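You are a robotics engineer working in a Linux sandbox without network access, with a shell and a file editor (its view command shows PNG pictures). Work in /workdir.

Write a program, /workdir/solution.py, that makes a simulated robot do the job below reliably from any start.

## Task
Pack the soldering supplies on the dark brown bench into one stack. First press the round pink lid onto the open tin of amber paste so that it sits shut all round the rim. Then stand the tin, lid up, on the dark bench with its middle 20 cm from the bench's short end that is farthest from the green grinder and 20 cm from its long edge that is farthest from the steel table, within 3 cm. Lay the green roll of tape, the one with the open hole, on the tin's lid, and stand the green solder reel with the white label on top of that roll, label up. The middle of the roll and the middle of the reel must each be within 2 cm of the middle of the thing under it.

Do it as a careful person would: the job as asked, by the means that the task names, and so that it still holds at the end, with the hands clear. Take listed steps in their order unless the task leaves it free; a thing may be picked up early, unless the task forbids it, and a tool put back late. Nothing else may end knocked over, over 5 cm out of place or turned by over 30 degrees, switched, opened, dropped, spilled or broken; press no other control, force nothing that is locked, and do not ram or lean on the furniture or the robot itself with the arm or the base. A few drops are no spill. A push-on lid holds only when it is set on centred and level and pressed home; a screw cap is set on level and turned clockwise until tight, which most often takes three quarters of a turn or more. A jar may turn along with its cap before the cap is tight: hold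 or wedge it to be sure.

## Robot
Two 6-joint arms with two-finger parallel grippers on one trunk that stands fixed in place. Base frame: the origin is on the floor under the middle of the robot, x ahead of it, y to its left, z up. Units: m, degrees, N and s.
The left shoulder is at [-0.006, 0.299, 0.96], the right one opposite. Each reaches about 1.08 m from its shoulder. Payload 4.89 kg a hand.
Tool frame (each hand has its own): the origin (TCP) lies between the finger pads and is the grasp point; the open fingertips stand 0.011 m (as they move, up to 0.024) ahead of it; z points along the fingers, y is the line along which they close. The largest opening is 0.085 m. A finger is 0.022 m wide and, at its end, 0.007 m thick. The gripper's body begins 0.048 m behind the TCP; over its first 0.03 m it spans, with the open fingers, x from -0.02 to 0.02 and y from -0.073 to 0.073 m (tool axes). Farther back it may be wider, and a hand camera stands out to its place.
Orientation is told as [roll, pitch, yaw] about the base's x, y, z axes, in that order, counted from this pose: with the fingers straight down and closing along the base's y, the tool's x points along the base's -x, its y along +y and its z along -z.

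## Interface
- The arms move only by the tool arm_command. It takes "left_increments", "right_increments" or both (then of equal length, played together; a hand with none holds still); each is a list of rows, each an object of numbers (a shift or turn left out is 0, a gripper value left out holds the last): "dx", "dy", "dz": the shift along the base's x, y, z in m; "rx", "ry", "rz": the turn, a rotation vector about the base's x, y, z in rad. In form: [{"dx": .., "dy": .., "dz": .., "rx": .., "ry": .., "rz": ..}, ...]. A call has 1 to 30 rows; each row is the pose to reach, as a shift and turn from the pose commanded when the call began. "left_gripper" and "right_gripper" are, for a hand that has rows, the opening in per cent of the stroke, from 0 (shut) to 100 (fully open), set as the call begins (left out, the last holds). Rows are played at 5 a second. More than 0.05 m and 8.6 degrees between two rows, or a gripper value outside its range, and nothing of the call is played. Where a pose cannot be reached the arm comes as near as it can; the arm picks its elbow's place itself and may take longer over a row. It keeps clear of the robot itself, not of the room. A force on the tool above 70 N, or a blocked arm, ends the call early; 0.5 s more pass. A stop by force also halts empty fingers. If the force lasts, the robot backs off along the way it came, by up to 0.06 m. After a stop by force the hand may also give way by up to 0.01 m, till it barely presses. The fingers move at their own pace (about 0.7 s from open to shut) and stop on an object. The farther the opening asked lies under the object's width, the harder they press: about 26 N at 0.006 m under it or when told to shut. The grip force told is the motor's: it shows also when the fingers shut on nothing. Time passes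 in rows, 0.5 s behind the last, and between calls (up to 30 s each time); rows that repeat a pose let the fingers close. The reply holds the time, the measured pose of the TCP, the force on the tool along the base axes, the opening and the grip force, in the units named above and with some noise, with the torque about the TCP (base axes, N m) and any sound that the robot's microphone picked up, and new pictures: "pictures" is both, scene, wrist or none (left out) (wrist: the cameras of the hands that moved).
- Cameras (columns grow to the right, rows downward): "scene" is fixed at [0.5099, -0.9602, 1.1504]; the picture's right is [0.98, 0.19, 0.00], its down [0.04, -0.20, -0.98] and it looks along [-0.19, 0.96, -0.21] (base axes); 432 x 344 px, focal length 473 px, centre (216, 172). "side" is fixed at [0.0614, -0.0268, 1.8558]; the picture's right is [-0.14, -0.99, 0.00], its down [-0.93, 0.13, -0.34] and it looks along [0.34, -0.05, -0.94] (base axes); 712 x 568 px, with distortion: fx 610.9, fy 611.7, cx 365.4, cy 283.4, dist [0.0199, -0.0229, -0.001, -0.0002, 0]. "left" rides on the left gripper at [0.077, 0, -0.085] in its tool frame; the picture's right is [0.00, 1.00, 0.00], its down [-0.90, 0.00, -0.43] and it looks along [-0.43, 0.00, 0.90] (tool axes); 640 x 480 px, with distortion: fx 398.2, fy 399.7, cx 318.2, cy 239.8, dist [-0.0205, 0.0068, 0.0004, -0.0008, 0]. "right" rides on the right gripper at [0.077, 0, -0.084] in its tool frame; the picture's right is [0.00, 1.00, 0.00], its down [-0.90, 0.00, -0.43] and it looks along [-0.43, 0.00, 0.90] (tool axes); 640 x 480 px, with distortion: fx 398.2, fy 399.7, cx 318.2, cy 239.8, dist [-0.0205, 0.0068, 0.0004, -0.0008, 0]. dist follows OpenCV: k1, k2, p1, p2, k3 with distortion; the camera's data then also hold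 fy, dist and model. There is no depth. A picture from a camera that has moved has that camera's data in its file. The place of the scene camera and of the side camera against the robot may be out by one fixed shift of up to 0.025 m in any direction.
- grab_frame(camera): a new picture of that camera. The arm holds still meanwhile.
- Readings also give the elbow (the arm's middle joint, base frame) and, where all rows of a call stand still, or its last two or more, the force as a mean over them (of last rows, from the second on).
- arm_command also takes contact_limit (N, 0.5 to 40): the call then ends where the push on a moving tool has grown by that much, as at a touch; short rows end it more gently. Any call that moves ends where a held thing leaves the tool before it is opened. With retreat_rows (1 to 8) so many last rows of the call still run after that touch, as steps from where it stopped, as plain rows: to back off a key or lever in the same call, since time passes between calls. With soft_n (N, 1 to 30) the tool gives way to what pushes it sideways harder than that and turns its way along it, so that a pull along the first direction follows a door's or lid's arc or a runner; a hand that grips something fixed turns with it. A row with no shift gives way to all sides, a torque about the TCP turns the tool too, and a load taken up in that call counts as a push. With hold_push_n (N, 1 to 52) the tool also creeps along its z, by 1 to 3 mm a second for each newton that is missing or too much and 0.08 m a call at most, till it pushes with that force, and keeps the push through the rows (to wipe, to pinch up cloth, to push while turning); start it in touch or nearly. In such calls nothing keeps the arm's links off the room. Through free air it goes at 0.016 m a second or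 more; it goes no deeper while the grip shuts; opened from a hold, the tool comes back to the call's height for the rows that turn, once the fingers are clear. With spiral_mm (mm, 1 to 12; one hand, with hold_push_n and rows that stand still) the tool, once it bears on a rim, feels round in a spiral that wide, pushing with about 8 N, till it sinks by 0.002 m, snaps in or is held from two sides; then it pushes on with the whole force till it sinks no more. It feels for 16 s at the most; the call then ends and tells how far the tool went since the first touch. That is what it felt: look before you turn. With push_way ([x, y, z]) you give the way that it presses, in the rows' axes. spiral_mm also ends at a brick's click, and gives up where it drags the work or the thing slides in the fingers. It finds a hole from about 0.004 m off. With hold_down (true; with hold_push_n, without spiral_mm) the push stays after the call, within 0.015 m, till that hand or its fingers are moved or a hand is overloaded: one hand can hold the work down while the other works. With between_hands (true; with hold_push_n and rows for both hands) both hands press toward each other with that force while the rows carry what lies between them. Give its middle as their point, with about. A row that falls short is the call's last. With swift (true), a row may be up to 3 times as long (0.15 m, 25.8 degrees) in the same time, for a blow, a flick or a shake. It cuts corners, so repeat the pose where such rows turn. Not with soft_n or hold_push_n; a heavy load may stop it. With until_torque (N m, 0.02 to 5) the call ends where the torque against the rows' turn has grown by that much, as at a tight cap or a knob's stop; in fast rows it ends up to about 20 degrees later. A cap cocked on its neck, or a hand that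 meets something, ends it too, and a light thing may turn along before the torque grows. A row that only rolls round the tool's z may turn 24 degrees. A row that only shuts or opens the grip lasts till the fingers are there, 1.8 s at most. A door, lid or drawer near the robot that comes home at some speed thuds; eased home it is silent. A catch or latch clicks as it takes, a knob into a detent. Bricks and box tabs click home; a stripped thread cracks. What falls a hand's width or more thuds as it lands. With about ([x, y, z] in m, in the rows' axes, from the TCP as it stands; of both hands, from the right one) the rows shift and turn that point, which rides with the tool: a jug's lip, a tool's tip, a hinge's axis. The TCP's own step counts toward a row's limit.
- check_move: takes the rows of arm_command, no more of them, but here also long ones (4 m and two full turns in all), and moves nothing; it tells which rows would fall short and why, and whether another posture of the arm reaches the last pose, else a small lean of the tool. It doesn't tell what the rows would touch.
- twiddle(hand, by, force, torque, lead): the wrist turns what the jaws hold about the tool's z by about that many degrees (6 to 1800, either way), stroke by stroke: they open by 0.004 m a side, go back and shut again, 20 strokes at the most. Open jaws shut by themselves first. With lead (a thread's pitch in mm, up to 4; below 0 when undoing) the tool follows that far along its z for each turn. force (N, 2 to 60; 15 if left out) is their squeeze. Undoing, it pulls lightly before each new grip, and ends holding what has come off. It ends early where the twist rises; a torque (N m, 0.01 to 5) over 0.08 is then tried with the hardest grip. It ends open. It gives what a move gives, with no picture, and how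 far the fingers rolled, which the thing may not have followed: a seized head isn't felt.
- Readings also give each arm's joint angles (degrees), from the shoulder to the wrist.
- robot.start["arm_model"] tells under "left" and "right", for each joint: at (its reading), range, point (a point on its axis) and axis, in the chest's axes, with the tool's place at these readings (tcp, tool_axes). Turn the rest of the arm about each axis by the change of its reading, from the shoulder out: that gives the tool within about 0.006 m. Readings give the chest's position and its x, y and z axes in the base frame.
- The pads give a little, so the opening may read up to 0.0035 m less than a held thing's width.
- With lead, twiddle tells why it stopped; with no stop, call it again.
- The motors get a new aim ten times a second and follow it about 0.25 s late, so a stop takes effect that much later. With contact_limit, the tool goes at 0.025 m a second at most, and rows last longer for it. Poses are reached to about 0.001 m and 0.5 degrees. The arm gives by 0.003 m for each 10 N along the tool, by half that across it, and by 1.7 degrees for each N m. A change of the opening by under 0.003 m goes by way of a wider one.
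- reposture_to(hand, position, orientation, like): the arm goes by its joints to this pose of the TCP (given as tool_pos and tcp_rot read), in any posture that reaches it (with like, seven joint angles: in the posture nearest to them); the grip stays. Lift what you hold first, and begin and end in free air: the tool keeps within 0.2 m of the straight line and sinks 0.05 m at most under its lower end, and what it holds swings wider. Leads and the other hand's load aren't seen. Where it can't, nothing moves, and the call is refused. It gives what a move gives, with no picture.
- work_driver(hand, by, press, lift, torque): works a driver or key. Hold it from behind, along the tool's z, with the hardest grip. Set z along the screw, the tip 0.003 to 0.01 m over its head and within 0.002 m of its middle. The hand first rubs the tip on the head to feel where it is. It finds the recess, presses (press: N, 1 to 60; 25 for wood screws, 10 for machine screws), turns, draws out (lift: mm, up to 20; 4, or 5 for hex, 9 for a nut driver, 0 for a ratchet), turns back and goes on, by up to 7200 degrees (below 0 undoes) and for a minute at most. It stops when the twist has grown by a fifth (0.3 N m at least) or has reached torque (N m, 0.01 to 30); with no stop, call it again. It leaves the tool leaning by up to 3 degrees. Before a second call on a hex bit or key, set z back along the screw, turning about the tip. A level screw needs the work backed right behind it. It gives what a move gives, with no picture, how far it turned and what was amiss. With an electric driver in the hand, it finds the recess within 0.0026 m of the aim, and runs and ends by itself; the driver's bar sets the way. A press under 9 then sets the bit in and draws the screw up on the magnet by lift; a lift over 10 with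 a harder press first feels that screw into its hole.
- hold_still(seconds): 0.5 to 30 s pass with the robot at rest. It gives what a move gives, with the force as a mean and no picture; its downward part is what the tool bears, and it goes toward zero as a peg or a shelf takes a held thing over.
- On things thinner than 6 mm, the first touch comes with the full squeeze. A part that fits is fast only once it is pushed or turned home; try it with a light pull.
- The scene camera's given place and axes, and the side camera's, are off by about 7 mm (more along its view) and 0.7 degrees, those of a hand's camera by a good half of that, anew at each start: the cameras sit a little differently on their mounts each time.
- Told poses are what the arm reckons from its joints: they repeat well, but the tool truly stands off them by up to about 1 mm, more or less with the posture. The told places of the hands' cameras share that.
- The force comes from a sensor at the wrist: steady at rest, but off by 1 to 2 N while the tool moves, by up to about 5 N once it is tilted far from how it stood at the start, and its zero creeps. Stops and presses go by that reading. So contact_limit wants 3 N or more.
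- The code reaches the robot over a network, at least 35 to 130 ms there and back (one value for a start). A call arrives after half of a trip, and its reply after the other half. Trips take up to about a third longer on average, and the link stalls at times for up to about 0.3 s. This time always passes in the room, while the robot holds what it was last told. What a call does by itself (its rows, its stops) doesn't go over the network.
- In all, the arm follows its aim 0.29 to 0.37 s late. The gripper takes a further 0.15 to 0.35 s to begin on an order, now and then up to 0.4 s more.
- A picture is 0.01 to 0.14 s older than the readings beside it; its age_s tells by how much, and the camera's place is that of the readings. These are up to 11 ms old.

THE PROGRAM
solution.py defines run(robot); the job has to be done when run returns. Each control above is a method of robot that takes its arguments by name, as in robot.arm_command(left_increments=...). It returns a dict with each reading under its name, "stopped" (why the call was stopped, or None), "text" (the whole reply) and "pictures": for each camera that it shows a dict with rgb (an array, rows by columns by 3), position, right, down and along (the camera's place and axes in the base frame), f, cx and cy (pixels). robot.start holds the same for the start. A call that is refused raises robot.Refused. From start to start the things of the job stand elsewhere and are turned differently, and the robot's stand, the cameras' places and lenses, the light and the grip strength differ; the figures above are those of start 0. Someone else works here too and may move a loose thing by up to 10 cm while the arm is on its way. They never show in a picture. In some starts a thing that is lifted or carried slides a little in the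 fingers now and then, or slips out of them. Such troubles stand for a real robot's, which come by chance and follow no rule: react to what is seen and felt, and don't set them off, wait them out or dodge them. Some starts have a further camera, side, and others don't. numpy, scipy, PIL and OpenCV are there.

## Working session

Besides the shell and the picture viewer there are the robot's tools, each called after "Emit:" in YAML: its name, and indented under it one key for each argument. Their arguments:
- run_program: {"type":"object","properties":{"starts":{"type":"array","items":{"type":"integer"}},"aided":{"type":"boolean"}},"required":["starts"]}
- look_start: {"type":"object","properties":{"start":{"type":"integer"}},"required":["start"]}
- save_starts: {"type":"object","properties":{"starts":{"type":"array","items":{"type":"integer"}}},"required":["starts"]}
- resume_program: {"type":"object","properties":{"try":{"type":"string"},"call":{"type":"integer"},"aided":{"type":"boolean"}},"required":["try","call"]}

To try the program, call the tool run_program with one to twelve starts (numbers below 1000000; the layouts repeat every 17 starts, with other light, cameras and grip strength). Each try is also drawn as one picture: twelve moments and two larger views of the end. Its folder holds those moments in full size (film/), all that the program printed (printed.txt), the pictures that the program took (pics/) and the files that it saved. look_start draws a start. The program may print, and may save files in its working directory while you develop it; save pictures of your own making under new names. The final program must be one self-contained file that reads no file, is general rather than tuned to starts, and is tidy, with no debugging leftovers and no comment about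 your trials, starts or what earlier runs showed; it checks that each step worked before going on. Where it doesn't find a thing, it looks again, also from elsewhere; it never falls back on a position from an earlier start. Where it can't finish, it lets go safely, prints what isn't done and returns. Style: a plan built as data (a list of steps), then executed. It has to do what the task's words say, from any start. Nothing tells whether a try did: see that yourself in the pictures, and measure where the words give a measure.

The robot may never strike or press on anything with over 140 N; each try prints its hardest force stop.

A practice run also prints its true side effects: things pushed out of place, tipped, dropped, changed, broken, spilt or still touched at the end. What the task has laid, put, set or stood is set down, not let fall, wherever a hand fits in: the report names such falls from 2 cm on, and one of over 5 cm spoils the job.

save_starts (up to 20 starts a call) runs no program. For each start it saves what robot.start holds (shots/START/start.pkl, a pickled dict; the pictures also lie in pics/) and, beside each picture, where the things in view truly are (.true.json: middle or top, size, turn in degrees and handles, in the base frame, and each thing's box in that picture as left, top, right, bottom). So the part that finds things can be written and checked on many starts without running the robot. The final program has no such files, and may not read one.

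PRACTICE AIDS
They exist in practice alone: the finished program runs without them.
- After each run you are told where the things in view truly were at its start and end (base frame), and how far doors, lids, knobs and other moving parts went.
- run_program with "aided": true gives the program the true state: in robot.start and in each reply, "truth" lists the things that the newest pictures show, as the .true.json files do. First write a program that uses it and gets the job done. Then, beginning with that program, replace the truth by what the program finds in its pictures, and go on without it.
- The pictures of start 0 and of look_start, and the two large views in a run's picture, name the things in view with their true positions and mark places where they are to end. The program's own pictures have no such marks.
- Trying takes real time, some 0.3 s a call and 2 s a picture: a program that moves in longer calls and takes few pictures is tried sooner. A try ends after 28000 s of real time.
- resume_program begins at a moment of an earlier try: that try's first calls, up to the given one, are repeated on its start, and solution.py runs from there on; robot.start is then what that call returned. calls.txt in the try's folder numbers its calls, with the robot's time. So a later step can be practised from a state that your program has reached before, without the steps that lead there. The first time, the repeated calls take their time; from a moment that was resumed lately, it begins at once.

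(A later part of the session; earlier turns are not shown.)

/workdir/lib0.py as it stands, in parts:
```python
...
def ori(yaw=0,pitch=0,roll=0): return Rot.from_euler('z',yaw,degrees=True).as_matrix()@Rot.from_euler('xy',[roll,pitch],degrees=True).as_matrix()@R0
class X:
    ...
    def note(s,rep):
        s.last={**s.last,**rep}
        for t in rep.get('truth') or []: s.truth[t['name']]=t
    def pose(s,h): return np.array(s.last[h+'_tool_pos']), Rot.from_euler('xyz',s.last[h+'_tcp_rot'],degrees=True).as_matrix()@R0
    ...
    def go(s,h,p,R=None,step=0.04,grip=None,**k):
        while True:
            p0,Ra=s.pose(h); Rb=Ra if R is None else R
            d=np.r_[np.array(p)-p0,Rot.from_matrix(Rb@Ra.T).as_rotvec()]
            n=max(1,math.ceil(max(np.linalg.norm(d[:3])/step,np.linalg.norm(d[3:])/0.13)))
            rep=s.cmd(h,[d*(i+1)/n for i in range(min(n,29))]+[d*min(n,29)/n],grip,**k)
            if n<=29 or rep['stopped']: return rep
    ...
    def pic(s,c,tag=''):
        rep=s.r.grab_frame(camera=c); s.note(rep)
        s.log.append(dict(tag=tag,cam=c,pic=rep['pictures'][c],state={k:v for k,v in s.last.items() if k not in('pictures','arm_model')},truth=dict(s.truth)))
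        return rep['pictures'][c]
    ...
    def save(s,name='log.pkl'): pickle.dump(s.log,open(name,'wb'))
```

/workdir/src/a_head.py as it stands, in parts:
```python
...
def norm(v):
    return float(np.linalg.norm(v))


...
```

```bash
cd /workdir; cat lib0.py; cat tv.py; cat t2.py; cat e7.py; cat mont.py; ls runs
```

```text
import numpy as np, cv2, pickle, math
from scipy.spatial.transform import Rotation as Rot
R0=np.diag([-1.,1,-1])
def ori(yaw=0,pitch=0,roll=0): return Rot.from_euler('z',yaw,degrees=True).as_matrix()@Rot.from_euler('xy',[roll,pitch],degrees=True).as_matrix()@R0
class X:
    def __init__(s,robot):
        s.r=robot; s.last=robot.start; s.truth={}; s.n=0; s.note(robot.start); s.log=[]
    def note(s,rep):
        s.last={**s.last,**rep}
        for t in rep.get('truth') or []: s.truth[t['name']]=t
    def pose(s,h): return np.array(s.last[h+'_tool_pos']), Rot.from_euler('xyz',s.last[h+'_tcp_rot'],degrees=True).as_matrix()@R0
    def show(s,h,tag=''):
        l=s.last; print(tag,'t',l['time'],l[h+'_tool_pos'],l[h+'_tcp_rot'],'F',l[h+'_force'],'M',l[h+'_moment'],'w',l[h+'_grip_width'],'gf',l[h+'_finger_force'],'stop',(l['stopped'] or '')[:70],[x for x in l['text'].split('\n') if not x.startswith(('left','right_','right j','time','chest','stopped'))])
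    def cmd(s,h,rows,grip=None,**k):
        a={h+'_increments':[dict(zip(('dx','dy','dz','rx','ry','rz'),map(float,r))) for r in rows]}
        if grip is not None: a[h+'_gripper']=grip
        rep=s.r.arm_command(**a,**k); s.note(rep); return rep
    def go(s,h,p,R=None,step=0.04,grip=None,**k):
        while True:
            p0,Ra=s.pose(h); Rb=Ra if R is None else R
            d=np.r_[np.array(p)-p0,Rot.from_matrix(Rb@Ra.T).as_rotvec()]
            n=max(1,math.ceil(max(np.linalg.norm(d[:3])/step,np.linalg.norm(d[3:])/0.13)))
            rep=s.cmd(h,[d*(i+1)/n for i in range(min(n,29))]+[d*min(n,29)/n],grip,**k)
            if n<=29 or rep['stopped']: return rep
    def rel(s,h,d,n=1,grip=None,**k): return s.cmd(h,[np.r_[np.array(d)*(i+1)/n,0,0,0] for i in range(n)],grip,**k)
    def grip(s,h,g): return s.cmd(h,[np.zeros(6)]*3,g)
    def pic(s,c,tag=''):
        rep=s.r.grab_frame(camera=c); s.note(rep)
        s.log.append(dict(tag=tag,cam=c,pic=rep['pictures'][c],state={k:v for k,v in s.last.items() if k not in('pictures','arm_model')},truth=dict(s.truth)))
        return rep['pictures'][c]
    def tr(s,*names):
        for n in names:
            t=s.truth.get(n); print('   truth',n,t and (t['centre'],t['tilt'],t['foot_top_z'],t['yaw']))
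    def save(s,name='log.pkl'): pickle.dump(s.log,open(name,'wb'))
import pickle, sys, time, numpy as np
exec(open('src/a_head.py').read()+open('src/b_view.py').read())
NAME={'tin':'flux tin','lid':'flux tin lid','tape':'insulating tape','reel':'solder reel'}
def mk(l,mount=None):
    st=l['state']; h=l['cam']
    return View(l['pic'],np.array(st[h+'_tool_pos']),Rotation.from_euler('xyz',st[h+'_tcp_rot'],degrees=True).as_matrix()@HAND_DOWN,st[h+'_grip_width'],mount)
def true_top(l,k):
    t=l['truth'].get(NAME[k.name]); 
    if t is None: return None
    c=np.r_[t['centre'][:2],t['foot_top_z'][1]]
    if k is REEL: c[:2]-=0.016*heading(t['yaw'])
    return c
S=[1,2,3,4,5,6,9,10,11,13,14,15]
LOG={s:pickle.load(open(f'runs/009_start{s}/log.pkl','rb')) for s in S}
exec(open('tv.py').read())
def get(v,k,c):
    cand=[p for p in v.candidates(k,0.84+k.height) if norm(p[:2]-c[:2])<0.03]
    return v.measure(k,cand[0]) if cand else None
for variant in ('tool','told'):
  print(variant); out=[]
  for s in S:
    V=[mk(l) for l in LOG[s][2:8]]; c=true_top(LOG[s][-1],TIN); D=[get(v,TIN,c) for v in V]
    dirs=[v.straighten(d.pixels) for v,d in zip(V,D)]
    base=[v.mount.copy() for v in V]; m0=np.mean(base,0)
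    def res(p):
        r=[]
        for v,d,b in zip(V,dirs,base):
            v.set_mount((m0 if variant=='tool' else b)+p[:6]); r.append(v.misses(p[9],p[6:9],UP,d))
        return np.concatenate(r)
    f=least_squares(res,np.r_[np.zeros(6),c,TIN.circle],loss='soft_l1',f_scale=0.3,x_scale=1e-3); p=f.x; res(p)
    per=np.array([v.measure(TIN,p[6:9],fixed_z=True).xy-p[6:8] for v in V])
    row=[]
    for k in (LID,TAPE,REEL):
        ls=[l for l in LOG[s] if l['tag']==NAME[k.name]+'1']
        if not ls: row+=[np.nan]*3; continue
        v=mk(ls[0]); v=mk(ls[0],(m0 if variant=='tool' else v.mount)+p[:6]); ck=true_top(ls[0],k); d=get(v,k,ck); row+=list(d.top-ck-(p[6:9]-c))
    out.append(row)
    if variant=='tool': print(s,'t',(p[:3]*1000).round(1),'r',np.degrees(p[3:6]).round(2),'err',((p[6:9]-c)*1000).round(1),'R',round(p[9]*1000,2),'rms',f.fun.std().round(2),'maxview',(abs(per).max()*1000).round(2))
    else: print(s,f.fun.std().round(2),((p[6:9]-c)*1000).round(1),end='; ')
  print('\n',(np.nanmean(out,0)*1000).round(1),'\n',(np.nanstd(out,0)*1000).round(1))
def view(x,h,c,yaw,up,fwd,side,pitch,tag):
    # put the thing at (fwd, side) in the level hand frame, up below the TCP
    R=ori(yaw,pitch); H=ori(yaw)
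    p=np.array(c)-H@np.array([fwd,side,up])
    x.go(h,p,R,step=0.045); x.pic(h,tag)
    if 'out of reach' in x.last['text']: print(tag,'SHORT',np.round(x.pose(h)[0]-p,3))
def run(robot):
    x=X(robot); h='right'
    x.go('left',[0.36,0.66,1.25],ori(0)); print(x.last['left_joint angles'],x.last['left_tool_pos'])
    x.go(h,[0.45,-0.2,1.3],ori(0,25)); x.pic(h,'survey')
    x.go(h,[0.45,0.07,1.27],ori(0,25)); x.pic(h,'survey2'); x.show(h)
    top=lambda n:np.r_[x.truth[n]['centre'][:2],x.truth[n]['foot_top_z'][1]]
    for i,(yaw,up,fwd,side,pitch) in enumerate([(0,0.20,0.02,0,0),(-80,0.18,0.0,0.07,0),(-80,0.09,0.02,0,0),(0,0.10,0.04,0,20),(90,0.09,0.02,0,0),(90,0.18,0.0,-0.07,0)]):
        view(x,h,top('flux tin'),yaw,up,fwd,side,pitch,f'tin{i}'); x.tr('flux tin')
    for n in ('flux tin lid','solder reel','insulating tape'):
        c=top(n)
        if np.hypot(c[0]-0.06,c[1]+0.42)<0.30 or np.hypot(c[0]-0.06,c[1]+0.42)>0.8: print('skip',n); continue
        view(x,h,c,0,0.17,0.0,0,0,n+'0'); x.tr(n)
        view(x,h,top(n),0,0.10,0.0,0,0,n+'1'); x.tr(n)
    x.save()
import cv2, numpy as np, sys
def mont(files, cols, w, out, labels=None):
    ims=[]
    for i,f in enumerate(files):
        im=cv2.imread(f) if isinstance(f,str) else f
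        im=cv2.resize(im,(w,int(round(im.shape[0]*w/im.shape[1]))),interpolation=cv2.INTER_AREA)
        cv2.putText(im,str(labels[i] if labels else i),(4,16),0,0.55,(0,255,255),2)
        ims.append(im)
    h=max(i.shape[0] for i in ims)
    ims=[np.pad(i,((0,h-i.shape[0]),(0,0),(0,0))) for i in ims]
    while len(ims)%cols: ims.append(np.zeros_like(ims[0]))
    cv2.imwrite(out,np.vstack([np.hstack(ims[r:r+cols]) for r in range(0,len(ims),cols)]))
if __name__=='__main__':
    mont([f'shots/{s}/pics/000_side.png' for s in range(9)],3,600,'v/side_a.png',list(range(9)))
    mont([f'shots/{s}/pics/000_side.png' for s in range(9,17)],3,600,'v/side_b.png',list(range(9,17)))
    mont([f'shots/{s}/pics/000_scene.png' for s in range(17)],5,380,'v/scene.png')
002_start0
003_start0
004_start0
005_start0
006_start0
007_start0
008_start0
009_start1
009_start10
009_start11
009_start13
009_start14
009_start15
009_start2
009_start3
009_start4
009_start5
009_start6
009_start9
```

View /workdir/v/side_a.png

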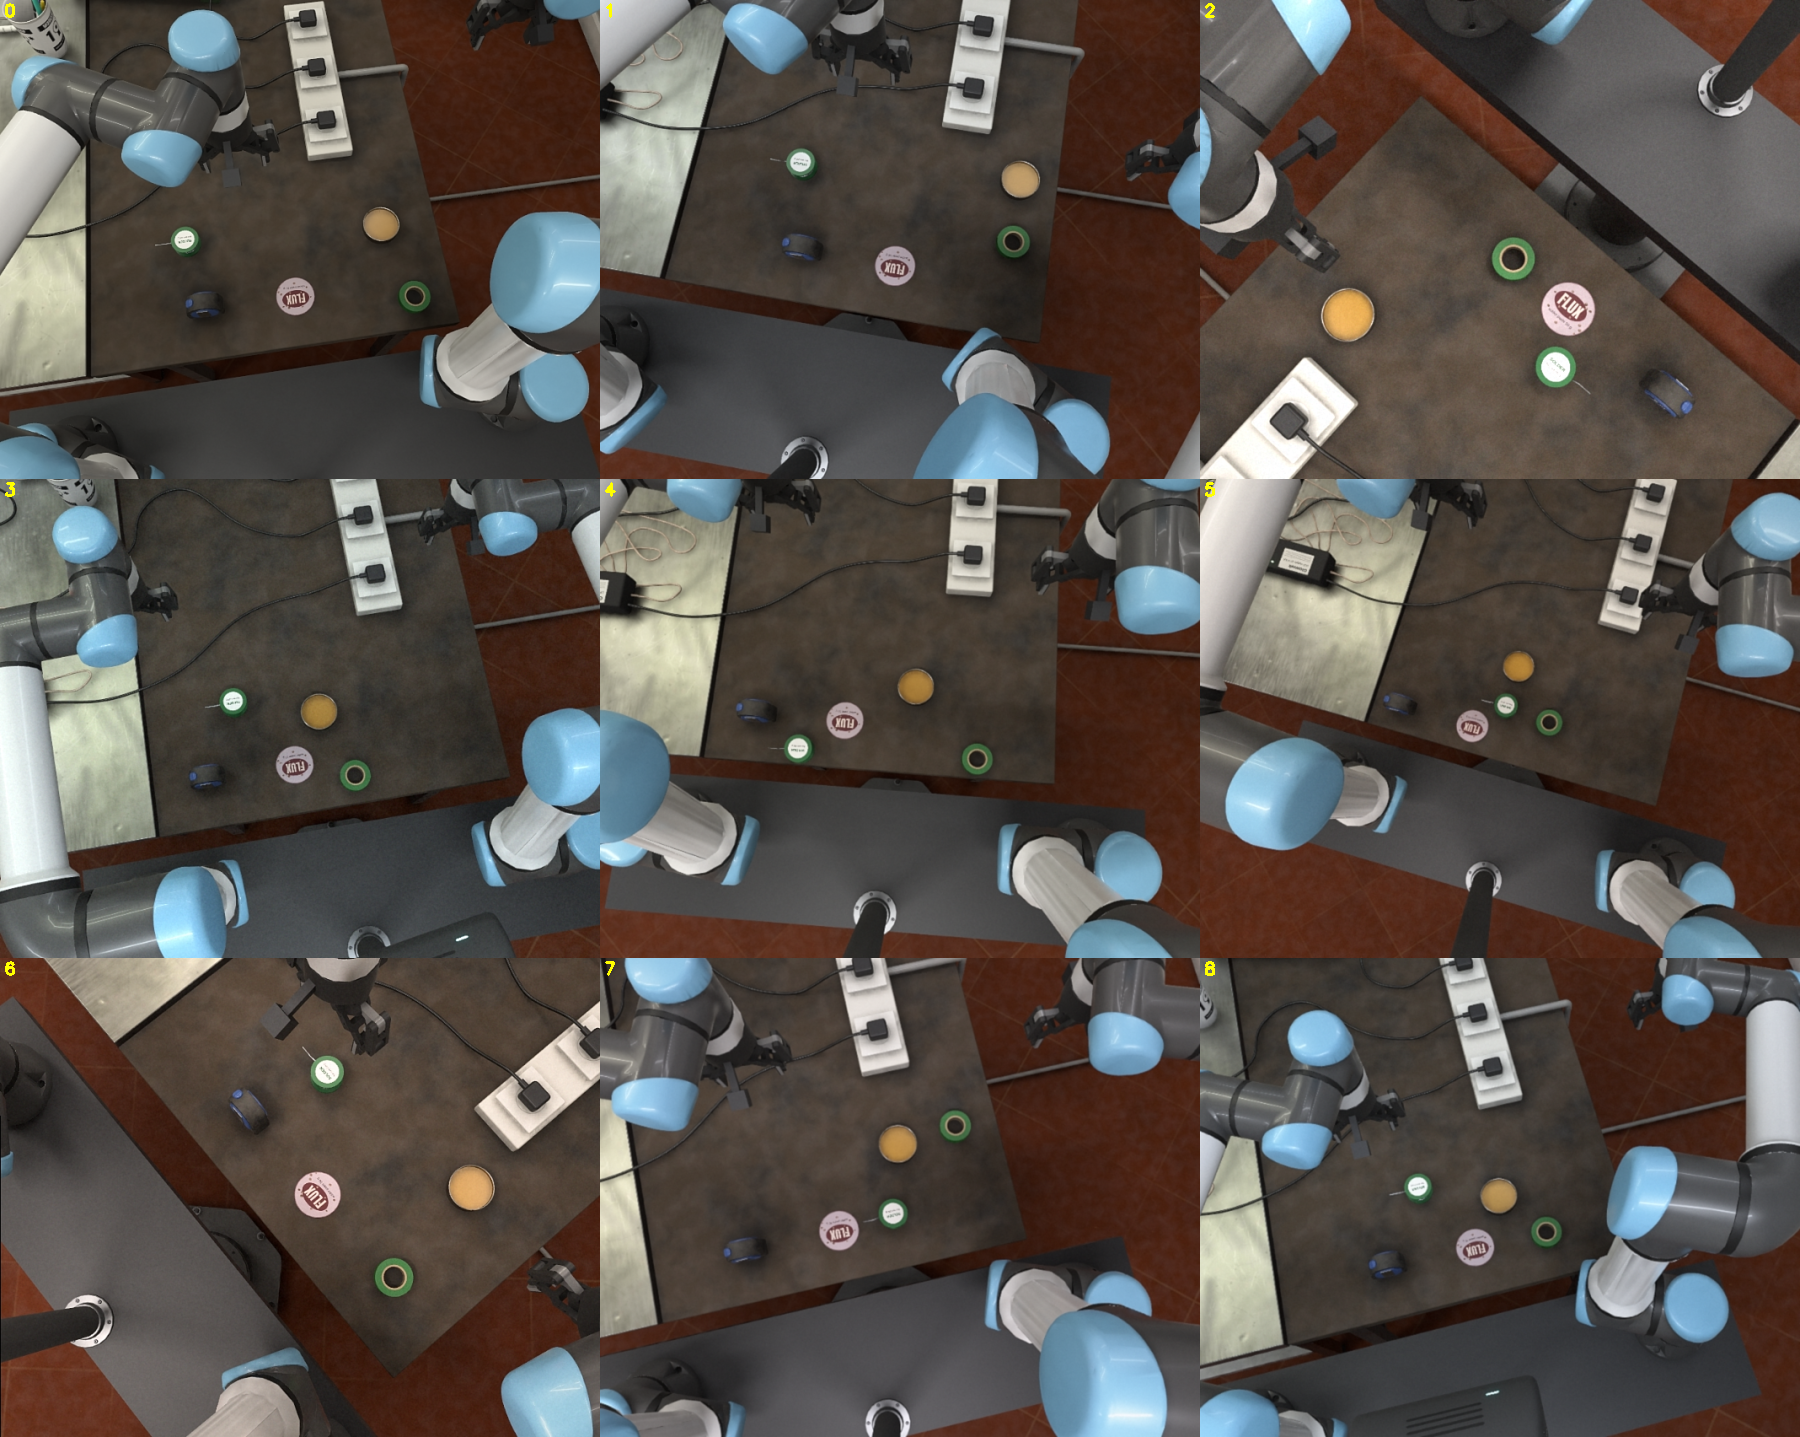

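View /workdir/v/side_b.png

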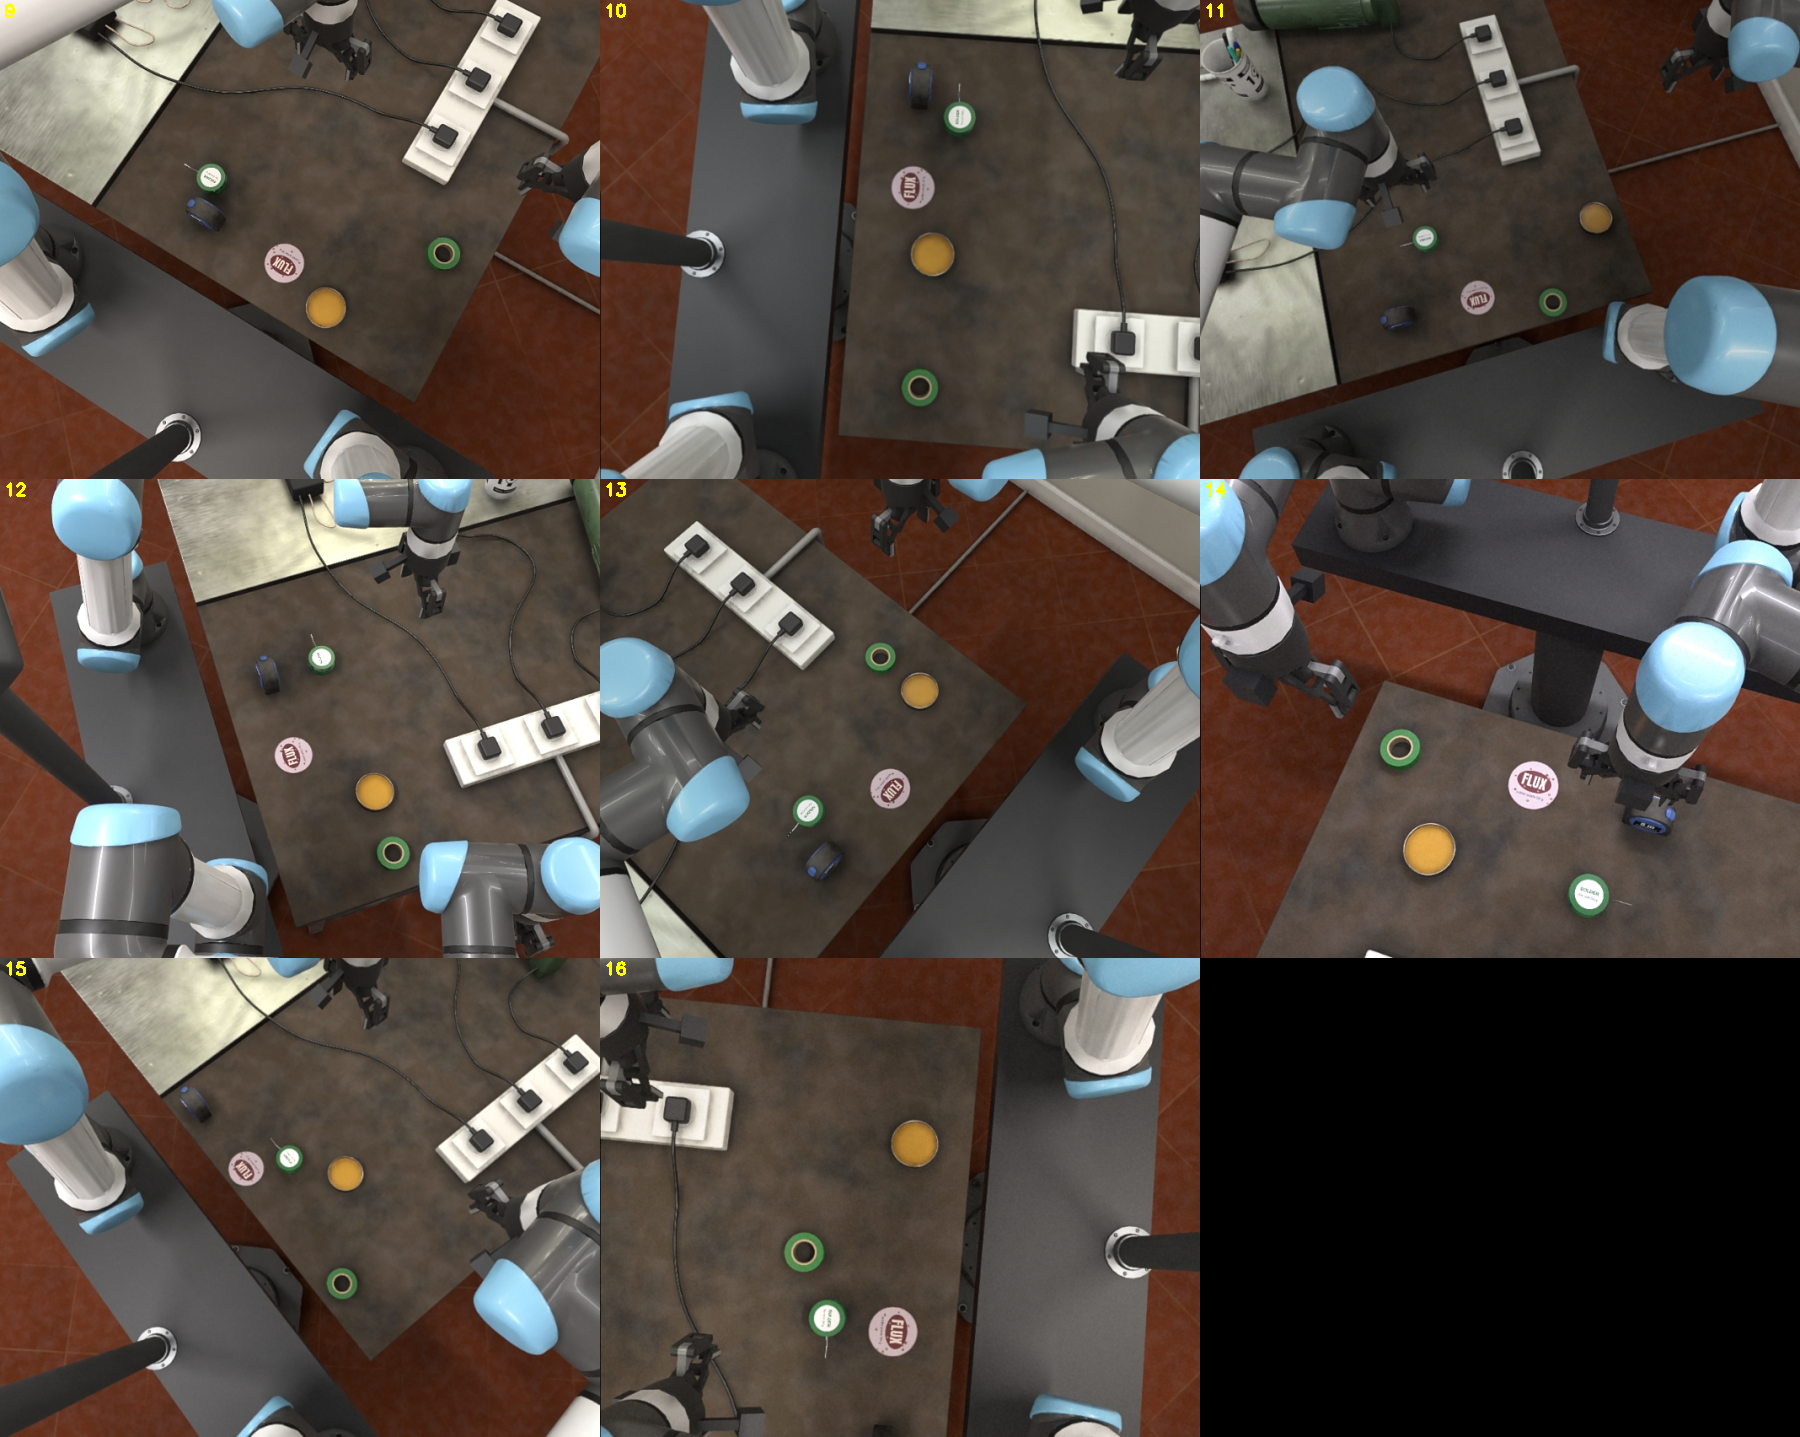

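```bash
cd /workdir; cat summ.py; python summ.py 2>&1 | head -60; ls shots/0 shots/0/pics; python -c "
import json;d=json.load(open('shots/0/pics/000_side.true.json'));print(json.dumps(d)[:3000])"
```

```text
import pickle, json, glob, sys, numpy as np, os
for s in [int(a) for a in sys.argv[1:]] or range(17):
    d=pickle.load(open(f'shots/{s}/start.pkl','rb'))
    T={}
    for f in glob.glob(f'shots/{s}/pics/*.true.json'):
        for t in json.load(open(f))['things']: T[t['name']]=t
    print('==',s,list(d['pictures']),'L',d['left_tool_pos'],d['left_tcp_rot'],'R',d['right_tool_pos'],d['right_tcp_rot'],'chest',d['chest position'], 'scene', d['pictures']['scene']['position'])
    for n,t in sorted(T.items()):
        if 'cord' in n or 'plug' in n: continue
        print('   ',n,t.get('centre',t.get('top')),t.get('size'),t.get('yaw'),t.get('tilt'),t.get('foot_top_z'))
== 0 ['scene', 'right', 'left', 'side'] L [0.4726, 0.0408, 1.1104] [0.0, 0.0, 0.0] R [0.6212, -0.4392, 1.1488] [0.0, 0.0, -0.1] chest [-0.0, 0.0001, 0.96] scene [ 0.5099 -0.9602  1.1504]
    flux tin [0.423, -0.229, 0.85] [0.076, 0.076, 0.02] 147.0 0 [0.84, 0.86]
    flux tin lid [0.3, -0.03, 0.842] [0.08, 0.08, 0.004] 90.0 0 [0.84, 0.844]
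    insulating tape [0.262, -0.266, 0.849] [0.062, 0.062, 0.019] 57.0 0 [0.84, 0.859]
    side bench [0.4, -0.02, 0.84] [0.5, 0.32] 90.0 None None
    solder reel [0.443, 0.195, 0.856] [0.088, 0.056, 0.032] 90.0 0 [0.84, 0.872]
    tape measure [0.3, 0.15, 0.873] [0.072, 0.032, 0.067] 90.0 1 [0.84, 0.907]
== 1 ['scene', 'right', 'left', 'side'] L [0.5601, -0.0183, 1.0829] [0.0, 0.0, 0.0] R [0.472, -0.5004, 1.0639] [0.0, -0.1, 0.1] chest [0.0001, -0.0001, 0.96] scene [ 1.083  -0.2745  1.207 ]
    flux tin [0.509, -0.321, 0.85] [0.076, 0.076, 0.02] 73.0 0 [0.84, 0.86]
    flux tin lid [0.3, -0.105, 0.842] [0.08, 0.08, 0.004] 90.0 0 [0.84, 0.844]
    insulating tape [0.382, -0.323, 0.849] [0.062, 0.062, 0.019] 175.0 0 [0.84, 0.859]
    side bench [0.4, -0.07, 0.84] [0.5, 0.32] 90.0 None None
    solder reel [0.468, 0.129, 0.856] [0.088, 0.056, 0.032] 90.0 0 [0.84, 0.872]
    tape measure [0.3, 0.075, 0.873] [0.072, 0.032, 0.067] 90.0 1 [0.84, 0.907]
== 2 ['scene', 'right', 'left', 'side'] L [0.6196, 0.1513, 1.0856] [0.0, 0.0, 0.0] R [0.5029, -0.2473, 1.1284] [0.0, 0.0, 0.0] chest [0.0001, -0.0, 0.96] scene [0.219  0.7439 1.2192]
    flux tin [0.568, -0.196, 0.85] [0.076, 0.076, 0.02] -144.0 0 [0.84, 0.86]
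    flux tin lid [0.35, 0.037, 0.842] [0.08, 0.08, 0.004] 90.0 0 [0.84, 0.844]
    insulating tape [0.349, -0.071, 0.849] [0.062, 0.062, 0.019] 166.0 0 [0.84, 0.859]
    side bench [0.45, -0.02, 0.84] [0.5, 0.32] 90.0 None None
    solder reel [0.426, 0.092, 0.856] [0.088, 0.056, 0.032] 90.0 0 [0.84, 0.872]
    tape measure [0.35, 0.217, 0.873] [0.072, 0.032, 0.067] 90.0 1 [0.84, 0.907]
== 3 ['scene', 'right', 'left', 'side'] L [0.542, 0.31, 1.144] [0.0, -0.1, 0.0] R [0.6516, -0.2791, 1.0521] [0.0, 0.0, 0.0] chest [0.0001, 0.0001, 0.9602] scene [0.2951 0.8297 1.2665]
    flux tin [0.399, 0.019, 0.85] [0.076, 0.076, 0.02] 96.0 0 [0.84, 0.86]
    flux tin lid [0.3, 0.087, 0.842] [0.08, 0.08, 0.004] 90.0 0 [0.84, 0.844]
    insulating tape [0.255, -0.031, 0.849] [0.062, 0.062, 0.019] -14.0 0 [0.84, 0.859]
    side bench [0.4, -0.02, 0.84] [0.5, 0.32] 90.0 None None
    solder reel [0.448, 0.208, 0.856] [0.088, 0.056, 0.032] 90.0 0 [0.84, 0.872]
    tape measure [0.3, 0.267, 0.873] [0.072, 0.032, 0.067] 90.0 1 [0.84, 0.907]
== 4 ['scene', 'right', 'left', 'side'] L [0.6271, 0.2095, 1.05] [0.0, 0.0, 0.0] R [0.4853, -0.2811, 1.1298] [0.0, 0.0, 0.0] chest [0.0001, -0.0001, 0.96] scene [0.2671 0.7814 1.1565]
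    flux tin [0.38, -0.049, 0.85] [0.076, 0.076, 0.02] 113.0 0 [0.84, 0.86]
    flux tin lid [0.3, 0.095, 0.842] [0.08, 0.08, 0.004] 90.0 0 [0.84, 0.844]
    insulating tape [0.238, -0.185, 0.849] [0.062, 0.062, 0.019] 157.0 0 [0.84, 0.859]
    side bench [0.4, -0.02, 0.84] [0.5, 0.32] 90.0 None None
    solder reel [0.231, 0.196, 0.856] [0.088, 0.056, 0.032] 90.0 0 [0.84, 0.872]
    tape measure [0.3, 0.275, 0.873] [0.072, 0.032, 0.067] 90.0 1 [0.84, 0.907]
== 5 ['scene', 'right', 'left', 'side'] L [0.5891, 0.2479, 1.1576] [0.0, 0.0, 0.0] R [0.5261, -0.1924, 1.1283] [0.1, 0.0, 0.0] chest [0.0001, 0.0001, 0.9601] scene [ 0.2215 -0.8271  1.1512]
    cap of the green capped pen [0.962, 0.427, 1.0] [0.011, 0.011, 0.045] 11.0 9 [0.978, 1.023]
    flux tin [0.435, 0.061, 0.85] [0.076, 0.076, 0.02] 172.0 0 [0.84, 0.86]
    flux tin lid [0.264, 0.13, 0.842] [0.08, 0.08, 0.004] 90.0 0 [0.84, 0.844]
    insulating tape [0.322, -0.048, 0.849] [0.062, 0.062, 0.019] 77.0 0 [0.84, 0.859]
    side bench [0.4, -0.02, 0.84] [0.5, 0.32] 90.0 None None
    solder reel [0.332, 0.08, 0.856] [0.088, 0.056, 0.032] 90.0 0 [0.84, 0.872]
    tape measure [0.264, 0.31, 0.873] [0.072, 0.032, 0.067] 90.0 1 [0.84, 0.907]
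== 6 ['scene', 'right', 'left', 'side'] L [0.4731, 0.0316, 1.142] [-0.2, 0.2, 0.3] R [0.4484, -0.4048, 1.1267] [-0.1, 0.0, 0.1] chest [0.0001, 0.0001, 0.9599] scene [0.1405 0.6075 1.2102]
    flux tin [0.551, -0.248, 0.85] [0.076, 0.076, 0.02] 1.0 0 [0.84, 0.86]
    flux tin lid [0.35, -0.091, 0.842] [0.08, 0.08, 0.004] 90.0 0 [0.84, 0.844]
    insulating tape [0.356, -0.276, 0.849] [0.062, 0.062, 0.019] 14.0 0 [0.84, 0.859]
    side bench [0.45, -0.07, 0.84] [0.5, 0.32] 90.0 None None
    solder reel [0.494, 0.071, 0.856] [0.088, 0.056, 0.032] 90.0 0 [0.84, 0.872]
    tape measure [0.35, 0.089, 0.873] [0.072, 0.032, 0.067] 90.0 1 [0.84, 0.907]
== 7 ['scene', 'right', 'left', 'side'] L [0.5563, 0.0714, 1.0656] [-0.2, -0.1, 0.1] R [0.5139, -0.4369, 1.054] [0.0, 0.1, 0.1] chest [0.0001, -0.0001, 0.96] scene [1.0733 0.0592 1.2264]
    flux tin [0.442, -0.14, 0.85] [0.076, 0.076, 0.02] 46.0 0 [0.84, 0.86]
    flux tin lid [0.3, 0.012, 0.842] [0.08, 0.08, 0.004] 90.0 0 [0.84, 0.844]
    insulating tape [0.453, -0.261, 0.849] [0.062, 0.062, 0.019] 145.0 0 [0.84, 0.859]
    side bench [0.4, -0.02, 0.84] [0.5, 0.32] 90.0 None None
    solder reel [0.307, -0.084, 0.856] [0.088, 0.056, 0.032] 90.0 0 [0.84, 0.872]
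    tape measure [0.3, 0.192, 0.873] [0.072, 0.032, 0.067] 90.0 1 [0.84, 0.907]
== 8 ['scene', 'right', 'left', 'side'] L [0.4697, 0.0655, 1.1401] [0.0, 0.0, 0.0] R [0.6017, -0.5225, 1.0561] [0.0, 0.0, 0.0] chest [0.0, -0.0, 0.96] scene [1.1155 0.0957 1.2432]
    flux tin [0.391, -0.144, 0.85] [0.076, 0.076, 0.02] 9.0 0 [0.84, 0.86]
    flux tin lid [0.3, -0.071, 0.842] [0.08, 0.08, 0.004] 90.0 0 [0.84, 0.844]
shots/0:
pics
start.pkl

shots/0/pics:
000_left.json
000_left.png
000_left.true.json
000_right.json
000_right.png
000_right.true.json
000_scene.json
000_scene.png
000_scene.true.json
000_side.json
000_side.png
000_side.true.json
{"time_s": 0.0, "things": [{"name": "flux tin", "centre": [0.423, -0.229, 0.85], "size": [0.076, 0.076, 0.02], "yaw": 147.0, "tilt": 0, "foot_top_z": [0.84, 0.86], "box": [430, 245, 474, 289]}, {"name": "side bench", "top": [0.4, -0.02, 0.84], "size": [0.5, 0.32], "yaw": 90.0, "box": [106, -13, 547, 454]}, {"name": "insulating tape", "centre": [0.262, -0.266, 0.849], "size": [0.062, 0.062, 0.019], "yaw": 57.0, "tilt": 0, "foot_top_z": [0.84, 0.859], "box": [472, 333, 511, 371]}, {"name": "flux tin lid", "centre": [0.3, -0.03, 0.842], "size": [0.08, 0.08, 0.004], "yaw": 90.0, "tilt": 0, "foot_top_z": [0.84, 0.844], "box": [327, 329, 374, 375]}, {"name": "solder reel", "centre": [0.443, 0.195, 0.856], "size": [0.088, 0.056, 0.032], "yaw": 90.0, "tilt": 0, "foot_top_z": [0.84, 0.872], "box": [184, 269, 239, 305]}, {"name": "tape measure", "centre": [0.3, 0.15, 0.873], "size": [0.072, 0.032, 0.067], "yaw": 90.0, "tilt": 1, "foot_top_z": [0.84, 0.907], "box": [220, 346, 267, 378]}, {"name": "power supply cord", "centre": [0.587, 0.227, 0.852], "corners": [[0.51, 0.578, 0.87], [0.67, -0.118, 0.891], [0.67, -0.118, 0.891], [0.51, 0.578, 0.87]], "top_z":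 0.891, "box": [30, 142, 369, 282]}, {"name": "power supply plug", "centre": [0.67, -0.15, 0.88], "size": [0.036, 0.04, 0.043], "yaw": -180.0, "tilt": 0, "foot_top_z": [0.858, 0.901], "box": [369, 131, 399, 154]}, {"name": "soldering station plug", "centre": [0.81, -0.15, 0.88], "size": [0.036, 0.04, 0.043], "yaw": 180.0, "tilt": 0, "foot_top_z": [0.858, 0.901], "box": [358, 68, 387, 91]}]}
```

```bash
cd /workdir; cat > e8.py <<'EOF'
def both(x,L,R,Lr,Rr):
    rows={}
    D={}
    for h,p,Rb in (('left',L,Lr),('right',R,Rr)):
        p0,Ra=x.pose(h); D[h]=np.r_[np.array(p)-p0,Rot.from_matrix(Rb@Ra.T).as_rotvec()]
    n=max(1,math.ceil(max(max(np.linalg.norm(d[:3])/0.045,np.linalg.norm(d[3:])/0.13) for d in D.values())))
    a={h+'_increments':[dict(zip(('dx','dy','dz','rx','ry','rz'),map(float,d*min(i+1,n)/n))) for i in range(n+1)] for h,d in D.items()}
    rep=x.r.arm_command(**a); x.note(rep); return rep
def chk(x,h,poses):
    p0,Ra=x.pose(h)
    rows=[dict(zip(('dx','dy','dz','rx','ry','rz'),map(float,np.r_[np.array(p)-p0,Rot.from_matrix(R@Ra.T).as_rotvec()]))) for p,R in poses]
    return x.r.check_move(**{h+'_increments':rows})
def run(robot):
    x=X(robot)
    rep=both(x,[0.45,0.2,1.3],[0.45,-0.2,1.3],ori(0,25),ori(0,25)); print(rep['left_tool_pos'],rep['right_tool_pos'],rep['stopped'],'reach' in rep['text'])
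    x.pic('right','s1'); x.pic('left','s1')
    rep=both(x,[0.6,0.2,1.2],[0.6,-0.2,1.2],ori(0,10),ori(0,10)); print(rep['left_tool_pos'],rep['right_tool_pos'],rep['stopped'],'reach' in rep['text'])
    x.pic('right','s2'); x.pic('left','s2')
    x.save()
    if abs(x.truth['flux tin']['centre'][0]-0.423)<0.001:
        both(x,[0.45,0.0,1.1],[0.5,-0.52,1.25],ori(0),ori(0)); print(x.last['text'])
        for p in ([0.262,-0.266],[0.23,-0.33],[0.6,-0.3]):
            r=chk(x,'left',[(p+[1.0],ori(-70)),(p+[0.86],ori(-70))]); print(p,{k:v for k,v in r.items() if k!='truth'})
        r=chk(x,'left',[([0.3,0.0,1.0],ori(170))]); print({k:v for k,v in r.items() if k!='truth'})
        for park in ([0.5,-0.52,1.25],[0.45,-0.42,1.35]):
            x.go('right',park,ori(0)); print('park',park,x.last['right_joint angles'])
            for px in (0.23,0.28,0.35):
                print(px,[[ (lambda t:'ok' if 'short' not in t else t[:0]+'--')(chk(x,'left',[([px,py,1.0],ori(yaw)),([px,py,0.86],ori(yaw))])['text']) for yaw in (-135,-90,-45,0)] for py in (-0.15,-0.25,-0.33)])
EOF
cat lib0.py e8.py > solution.py
```

```text
(no output)
```

Emit:
run_program:
  starts: [0]
  aided: true

```text
start 0: the program ran to its end; ended at 16 s after 85 calls; force stops 0; side effects: none; picture: runs/010_start0/film.png
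truly, at the start (base frame, m): flux tin middle [0.423, -0.229, 0.85], turned 147.0 degrees; side bench top [0.4, -0.02, 0.84], turned 90.0 degrees; insulating tape middle [0.262, -0.266, 0.849], turned 57.0 degrees; flux tin lid middle [0.3, -0.03, 0.842], turned 90.0 degrees; solder reel middle [0.443, 0.195, 0.856], turned 90.0 degrees; tape measure middle [0.3, 0.15, 0.873], turned 90.0 degrees; power supply cord middle [0.587, 0.227, 0.852]; power supply plug middle [0.67, -0.15, 0.88], turned -180.0 degrees; soldering station plug middle [0.81, -0.15, 0.88], turned 180.0 degrees
truly, at the end (base frame, m): flux tin middle [0.423, -0.229, 0.85], turned 147.0 degrees; side bench top [0.4, -0.02, 0.84], turned 90.0 degrees; insulating tape middle [0.262, -0.266, 0.849], turned 57.0 degrees; flux tin lid middle [0.3, -0.03, 0.842], turned 90.0 degrees; solder reel middle [0.443, 0.195, 0.856], turned 90.0 degrees; tape measure middle [0.3, 0.15, 0.873], turned 90.0 degrees; power supply plug middle [0.67, -0.15, 0.88], turned -180.0 degrees; power supply cord middle [0.587, 0.227, 0.852]; soldering station plug middle [0.81, -0.15, 0.88], turned 180.0 degrees
-140.0]
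chest position: [-0.0, 0.0002, 0.96]
chest axes: [[1.0, -0.0001, 0.0], [0.0001, 1.0, -0.0001], [0.0, 0.0001, 1.0]]
[0.262, -0.266] {'stopped': None, 'text': 'left hand would fall short: row 1, 2 (row 1: the arm would meet the other arm; short by 0.014 m and 3.0 degrees; no clear posture reaches the last pose from here; it does with the tool turned by [-5.0, 14.0, 0.0] degrees about the base axes)', 'left hand would fall short': 'row 1, 2 (row 1: the arm would meet the other arm; short by 0.014 m and 3.0 degrees; no clear posture reaches the last pose from here; it does with the tool turned by [-5.0, 14.0, 0.0] degrees about the base axes)', 'pictures': {}}
[0.23, -0.33] {'stopped': None, 'text': 'left hand would fall short: row 1, 2 (row 1: the arm would meet the other arm; short by 0.06 m and 10.0 degrees; no clear posture reaches the last pose from here)', 'left hand would fall short': 'row 1, 2 (row 1: the arm would meet the other arm; short by 0.06 m and 10.0 degrees; no clear posture reaches the last pose from here)', 'pictures': {}}
[0.6, -0.3] {'stopped': None, 'text': 'left hand would fall short: row 1, 2 (row 1: joint 3 at its end (1 is at the shoulder); short by 0.025 m and 5.0 degrees; another posture of the arm reaches the last pose)', 'left hand would fall short': 'row 1, 2 (row 1: joint 3 at its end (1 is at the shoulder); short by 0.025 m and 5.0 degrees; another posture of the arm reaches the last pose)', 'pictures': {}}
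{'stopped': None, 'text': 'left hand would fall short: row 1 (row 1: joint 6 at its end (1 is at the shoulder); short by 0.038 m and 36.0 degrees; another posture of the arm reaches the last pose)', 'left hand would fall short': 'row 1 (row 1: joint 6 at its end (1 is at the shoulder); short by 0.038 m and 36.0 degrees; another posture of the arm reaches the last pose)', 'pictures': {}}
park [0.5, -0.52, 1.25] [-29.8, -6.0, 0.0, 79.8, 73.7, 90.3, -30.0]
0.23 [['ok', 'ok', 'ok', 'ok'], ['--', '--', '--', '--'], ['--', '--', '--', '--']]
0.28 [['ok', 'ok', 'ok', 'ok'], ['ok', 'ok', 'ok', '--'], ['ok', '--', '--', '--']]
0.35 [['ok', 'ok', 'ok', 'ok'], ['ok', 'ok', 'ok', 'ok'], ['ok', 'ok', 'ok', 'ok']]
park [0.45, -0.42, 1.35] [-20.3, -8.9, 0.0, 66.2, 57.7, 89.7, -20.1]
0.23 [['ok', 'ok', 'ok', 'ok'], ['--', '--', '--', '--'], ['--', '--', '--', '--']]
0.28 [['ok', 'ok', 'ok', 'ok'], ['ok', 'ok', 'ok', '--'], ['ok', 'ok', 'ok', '--']]
0.35 [['ok', 'ok', 'ok', 'ok'], ['ok', 'ok', 'ok', 'ok'], ['ok', 'ok', 'ok', 'ok']]
```

```bash
cd /workdir; cat > e9.py <<'EOF'
import re
def run(robot):
    x=X(robot)
    rep=both(x,[0.45,0.2,1.3],[0.45,-0.2,1.3],ori(0,25),ori(0,25))
    x.pic('right','s1'); x.pic('left','s1')
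    rep=both(x,[0.6,0.2,1.2],[0.6,-0.2,1.2],ori(0,10),ori(0,10))
    x.pic('right','s2'); x.pic('left','s2')
    x.save()
    if abs(x.truth['flux tin']['centre'][0]-0.423)<0.001:
        both(x,[0.45,0.45,1.3],[0.4,-0.2,1.1],ori(0),ori(0))
        why={}
        def f(t):
            m=re.search(r'row 1: ([^;(]*)',t) or re.search(r'row \d: ([^;(]*)',t)
            if not m: return '.'
            return why.setdefault(m.group(1),chr(97+len(why)))
        out=[]
        for a in (35,):
          for r in (0.19,0.22,0.25,0.28,0.31,0.80,0.84,0.88,0.92):
            p=[0.06+r*math.cos(math.radians(a)),-0.42+r*math.sin(math.radians(a))]
            out.append(f'{r} '+' | '.join(' '.join(''.join(f(chk(x,'right',[(p+[z],ori(a+yaw,pitch*(1 if r<0.5 else -1)))])['text']) for yaw in ((-90,0,90) if pitch==0 else (0,))) for pitch in (0,12,25)) for z in (0.86,0.96,1.08)))
        print('\n'.join(out)); print(why)
EOF
sed -n '1,/^def run/p' e8.py | head -n -1 > lib1.py; cat lib0.py lib1.py e9.py > solution.py
```

```text
(no output)
```

Emit:
run_program:
  starts: [0,14,12,7]
  aided: true

```text
start 0: the program ran to its end; ended at 17 s after 142 calls; force stops 0; side effects: none; picture: runs/011_start0/film.png
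truly, at the start (base frame, m): flux tin middle [0.423, -0.229, 0.85], turned 147.0 degrees; side bench top [0.4, -0.02, 0.84], turned 90.0 degrees; insulating tape middle [0.262, -0.266, 0.849], turned 57.0 degrees; flux tin lid middle [0.3, -0.03, 0.842], turned 90.0 degrees; solder reel middle [0.443, 0.195, 0.856], turned 90.0 degrees; tape measure middle [0.3, 0.15, 0.873], turned 90.0 degrees; power supply cord middle [0.587, 0.227, 0.852]; power supply plug middle [0.67, -0.15, 0.88], turned -180.0 degrees; soldering station plug middle [0.81, -0.15, 0.88], turned 180.0 degrees
truly, at the end (base frame, m): flux tin middle [0.423, -0.229, 0.85], turned 147.0 degrees; side bench top [0.4, -0.02, 0.84], turned 90.0 degrees; insulating tape middle [0.262, -0.266, 0.849], turned 57.0 degrees; flux tin lid middle [0.3, -0.03, 0.842], turned 90.0 degrees; solder reel middle [0.443, 0.195, 0.856], turned 90.0 degrees; power supply plug middle [0.67, -0.15, 0.88], turned -180.0 degrees; tape measure middle [0.3, 0.15, 0.873], turned 90.0 degrees
0.19 aaa . . | ... . . | ... . .
0.22 ... . . | ... . . | ... . .
0.25 ... . . | ... . . | ... . .
0.28 ... . . | ... . . | ... . .
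0.31 ... . . | ... . . | ... . .
0.8 ... . . | ... . . | ... . .
0.84 ... . . | ... . . | ... . .
0.88 ... . . | ... . . | bbb . .
0.92 bbb . . | bbb . . | bbb b .
{"the arm would meet the robot's body": 'a', 'joint 3 at its end ': 'b'}

start 14: the program ran to its end; ended at 5 s after 6 calls; force stops 0; side effects: none; picture: runs/011_start14/film.png
truly, at the start (base frame, m): flux tin middle [0.646, -0.071, 0.85], turned 17.0 degrees; side bench top [0.6, 0.08, 0.84], turned 90.0 degrees; insulating tape middle [0.512, -0.172, 0.849], turned -137.0 degrees; flux tin lid middle [0.5, 0.044, 0.842], turned 90.0 degrees; solder reel middle [0.638, 0.183, 0.856], turned 90.0 degrees; tape measure middle [0.5, 0.224, 0.873], turned 90.0 degrees; power supply cord middle [0.787, 0.327, 0.852]; power supply plug middle [0.87, -0.05, 0.88], turned -180.0 degrees
truly, at the end (base frame, m): flux tin middle [0.646, -0.071, 0.85], turned 17.0 degrees; side bench top [0.6, 0.08, 0.84], turned 90.0 degrees; insulating tape middle [0.512, -0.172, 0.849], turned -137.0 degrees; flux tin lid middle [0.5, 0.044, 0.842], turned 90.0 degrees; solder reel middle [0.638, 0.183, 0.856], turned 90.0 degrees; tape measure middle [0.5, 0.224, 0.873], turned 90.0 degrees; power supply cord middle [0.787, 0.327, 0.852]; power supply plug middle [0.87, -0.05, 0.88], turned -180.0 degrees

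start 12: the program ran to its end; ended at 5 s after 6 calls; force stops 0; side effects: none; picture: runs/011_start12/film.png
truly, at the start (base frame, m): flux tin middle [0.429, -0.154, 0.85], turned 166.0 degrees; side bench top [0.4, -0.02, 0.84], turned 90.0 degrees; insulating tape middle [0.42, -0.279, 0.849], turned -101.0 degrees; flux tin lid middle [0.3, -0.025, 0.842], turned 90.0 degrees; solder reel middle [0.422, 0.172, 0.856], turned 90.0 degrees; power supply cord middle [0.587, 0.227, 0.852]; power supply plug middle [0.67, -0.15, 0.88], turned -180.0 degrees; tape measure middle [0.3, 0.155, 0.873], turned 90.0 degrees; soldering station plug middle [0.81, -0.15, 0.88], turned -180.0 degrees; soldering station cord middle [0.802, 0.378, 0.854]
truly, at the end (base frame, m): flux tin middle [0.429, -0.154, 0.85], turned 166.0 degrees; side bench top [0.4, -0.02, 0.84], turned 90.0 degrees; insulating tape middle [0.42, -0.279, 0.849], turned -101.0 degrees; flux tin lid middle [0.3, -0.025, 0.842], turned 90.0 degrees; solder reel middle [0.422, 0.172, 0.856], turned 90.0 degrees; power supply plug middle [0.67, -0.15, 0.88], turned -180.0 degrees; power supply cord middle [0.587, 0.227, 0.852]; soldering station plug middle [0.81, -0.15, 0.88], turned -180.0 degrees; soldering station cord middle [0.802, 0.378, 0.854]; tape measure middle [0.3, 0.155, 0.873], turned 90.0 degrees

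start 7: the program ran to its end; ended at 5 s after 6 calls; force stops 0; side effects: none; picture: runs/011_start7/film.png
truly, at the start (base frame, m): flux tin middle [0.442, -0.14, 0.85], turned 46.0 degrees; side bench top [0.4, -0.02, 0.84], turned 90.0 degrees; insulating tape middle [0.453, -0.261, 0.849], turned 145.0 degrees; flux tin lid middle [0.3, 0.012, 0.842], turned 90.0 degrees; solder reel middle [0.307, -0.084, 0.856], turned 90.0 degrees; power supply cord middle [0.587, 0.227, 0.852]; power supply plug middle [0.67, -0.15, 0.88], turned -180.0 degrees; tape measure middle [0.3, 0.192, 0.873], turned 90.0 degrees; soldering station plug middle [0.81, -0.15, 0.88], turned -180.0 degrees; soldering station cord middle [0.802, 0.378, 0.854]
truly, at the end (base frame, m): flux tin middle [0.442, -0.14, 0.85], turned 46.0 degrees; side bench top [0.4, -0.02, 0.84], turned 90.0 degrees; insulating tape middle [0.453, -0.261, 0.849], turned 145.0 degrees; flux tin lid middle [0.3, 0.012, 0.842], turned 90.0 degrees; solder reel middle [0.307, -0.084, 0.856], turned 90.0 degrees; power supply plug middle [0.67, -0.15, 0.88], turned -180.0 degrees; power supply cord middle [0.587, 0.227, 0.852]; soldering station plug middle [0.81, -0.15, 0.88], turned -180.0 degrees; soldering station cord middle [0.802, 0.378, 0.854]; tape measure middle [0.3, 0.192, 0.873], turned 90.0 degrees
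```

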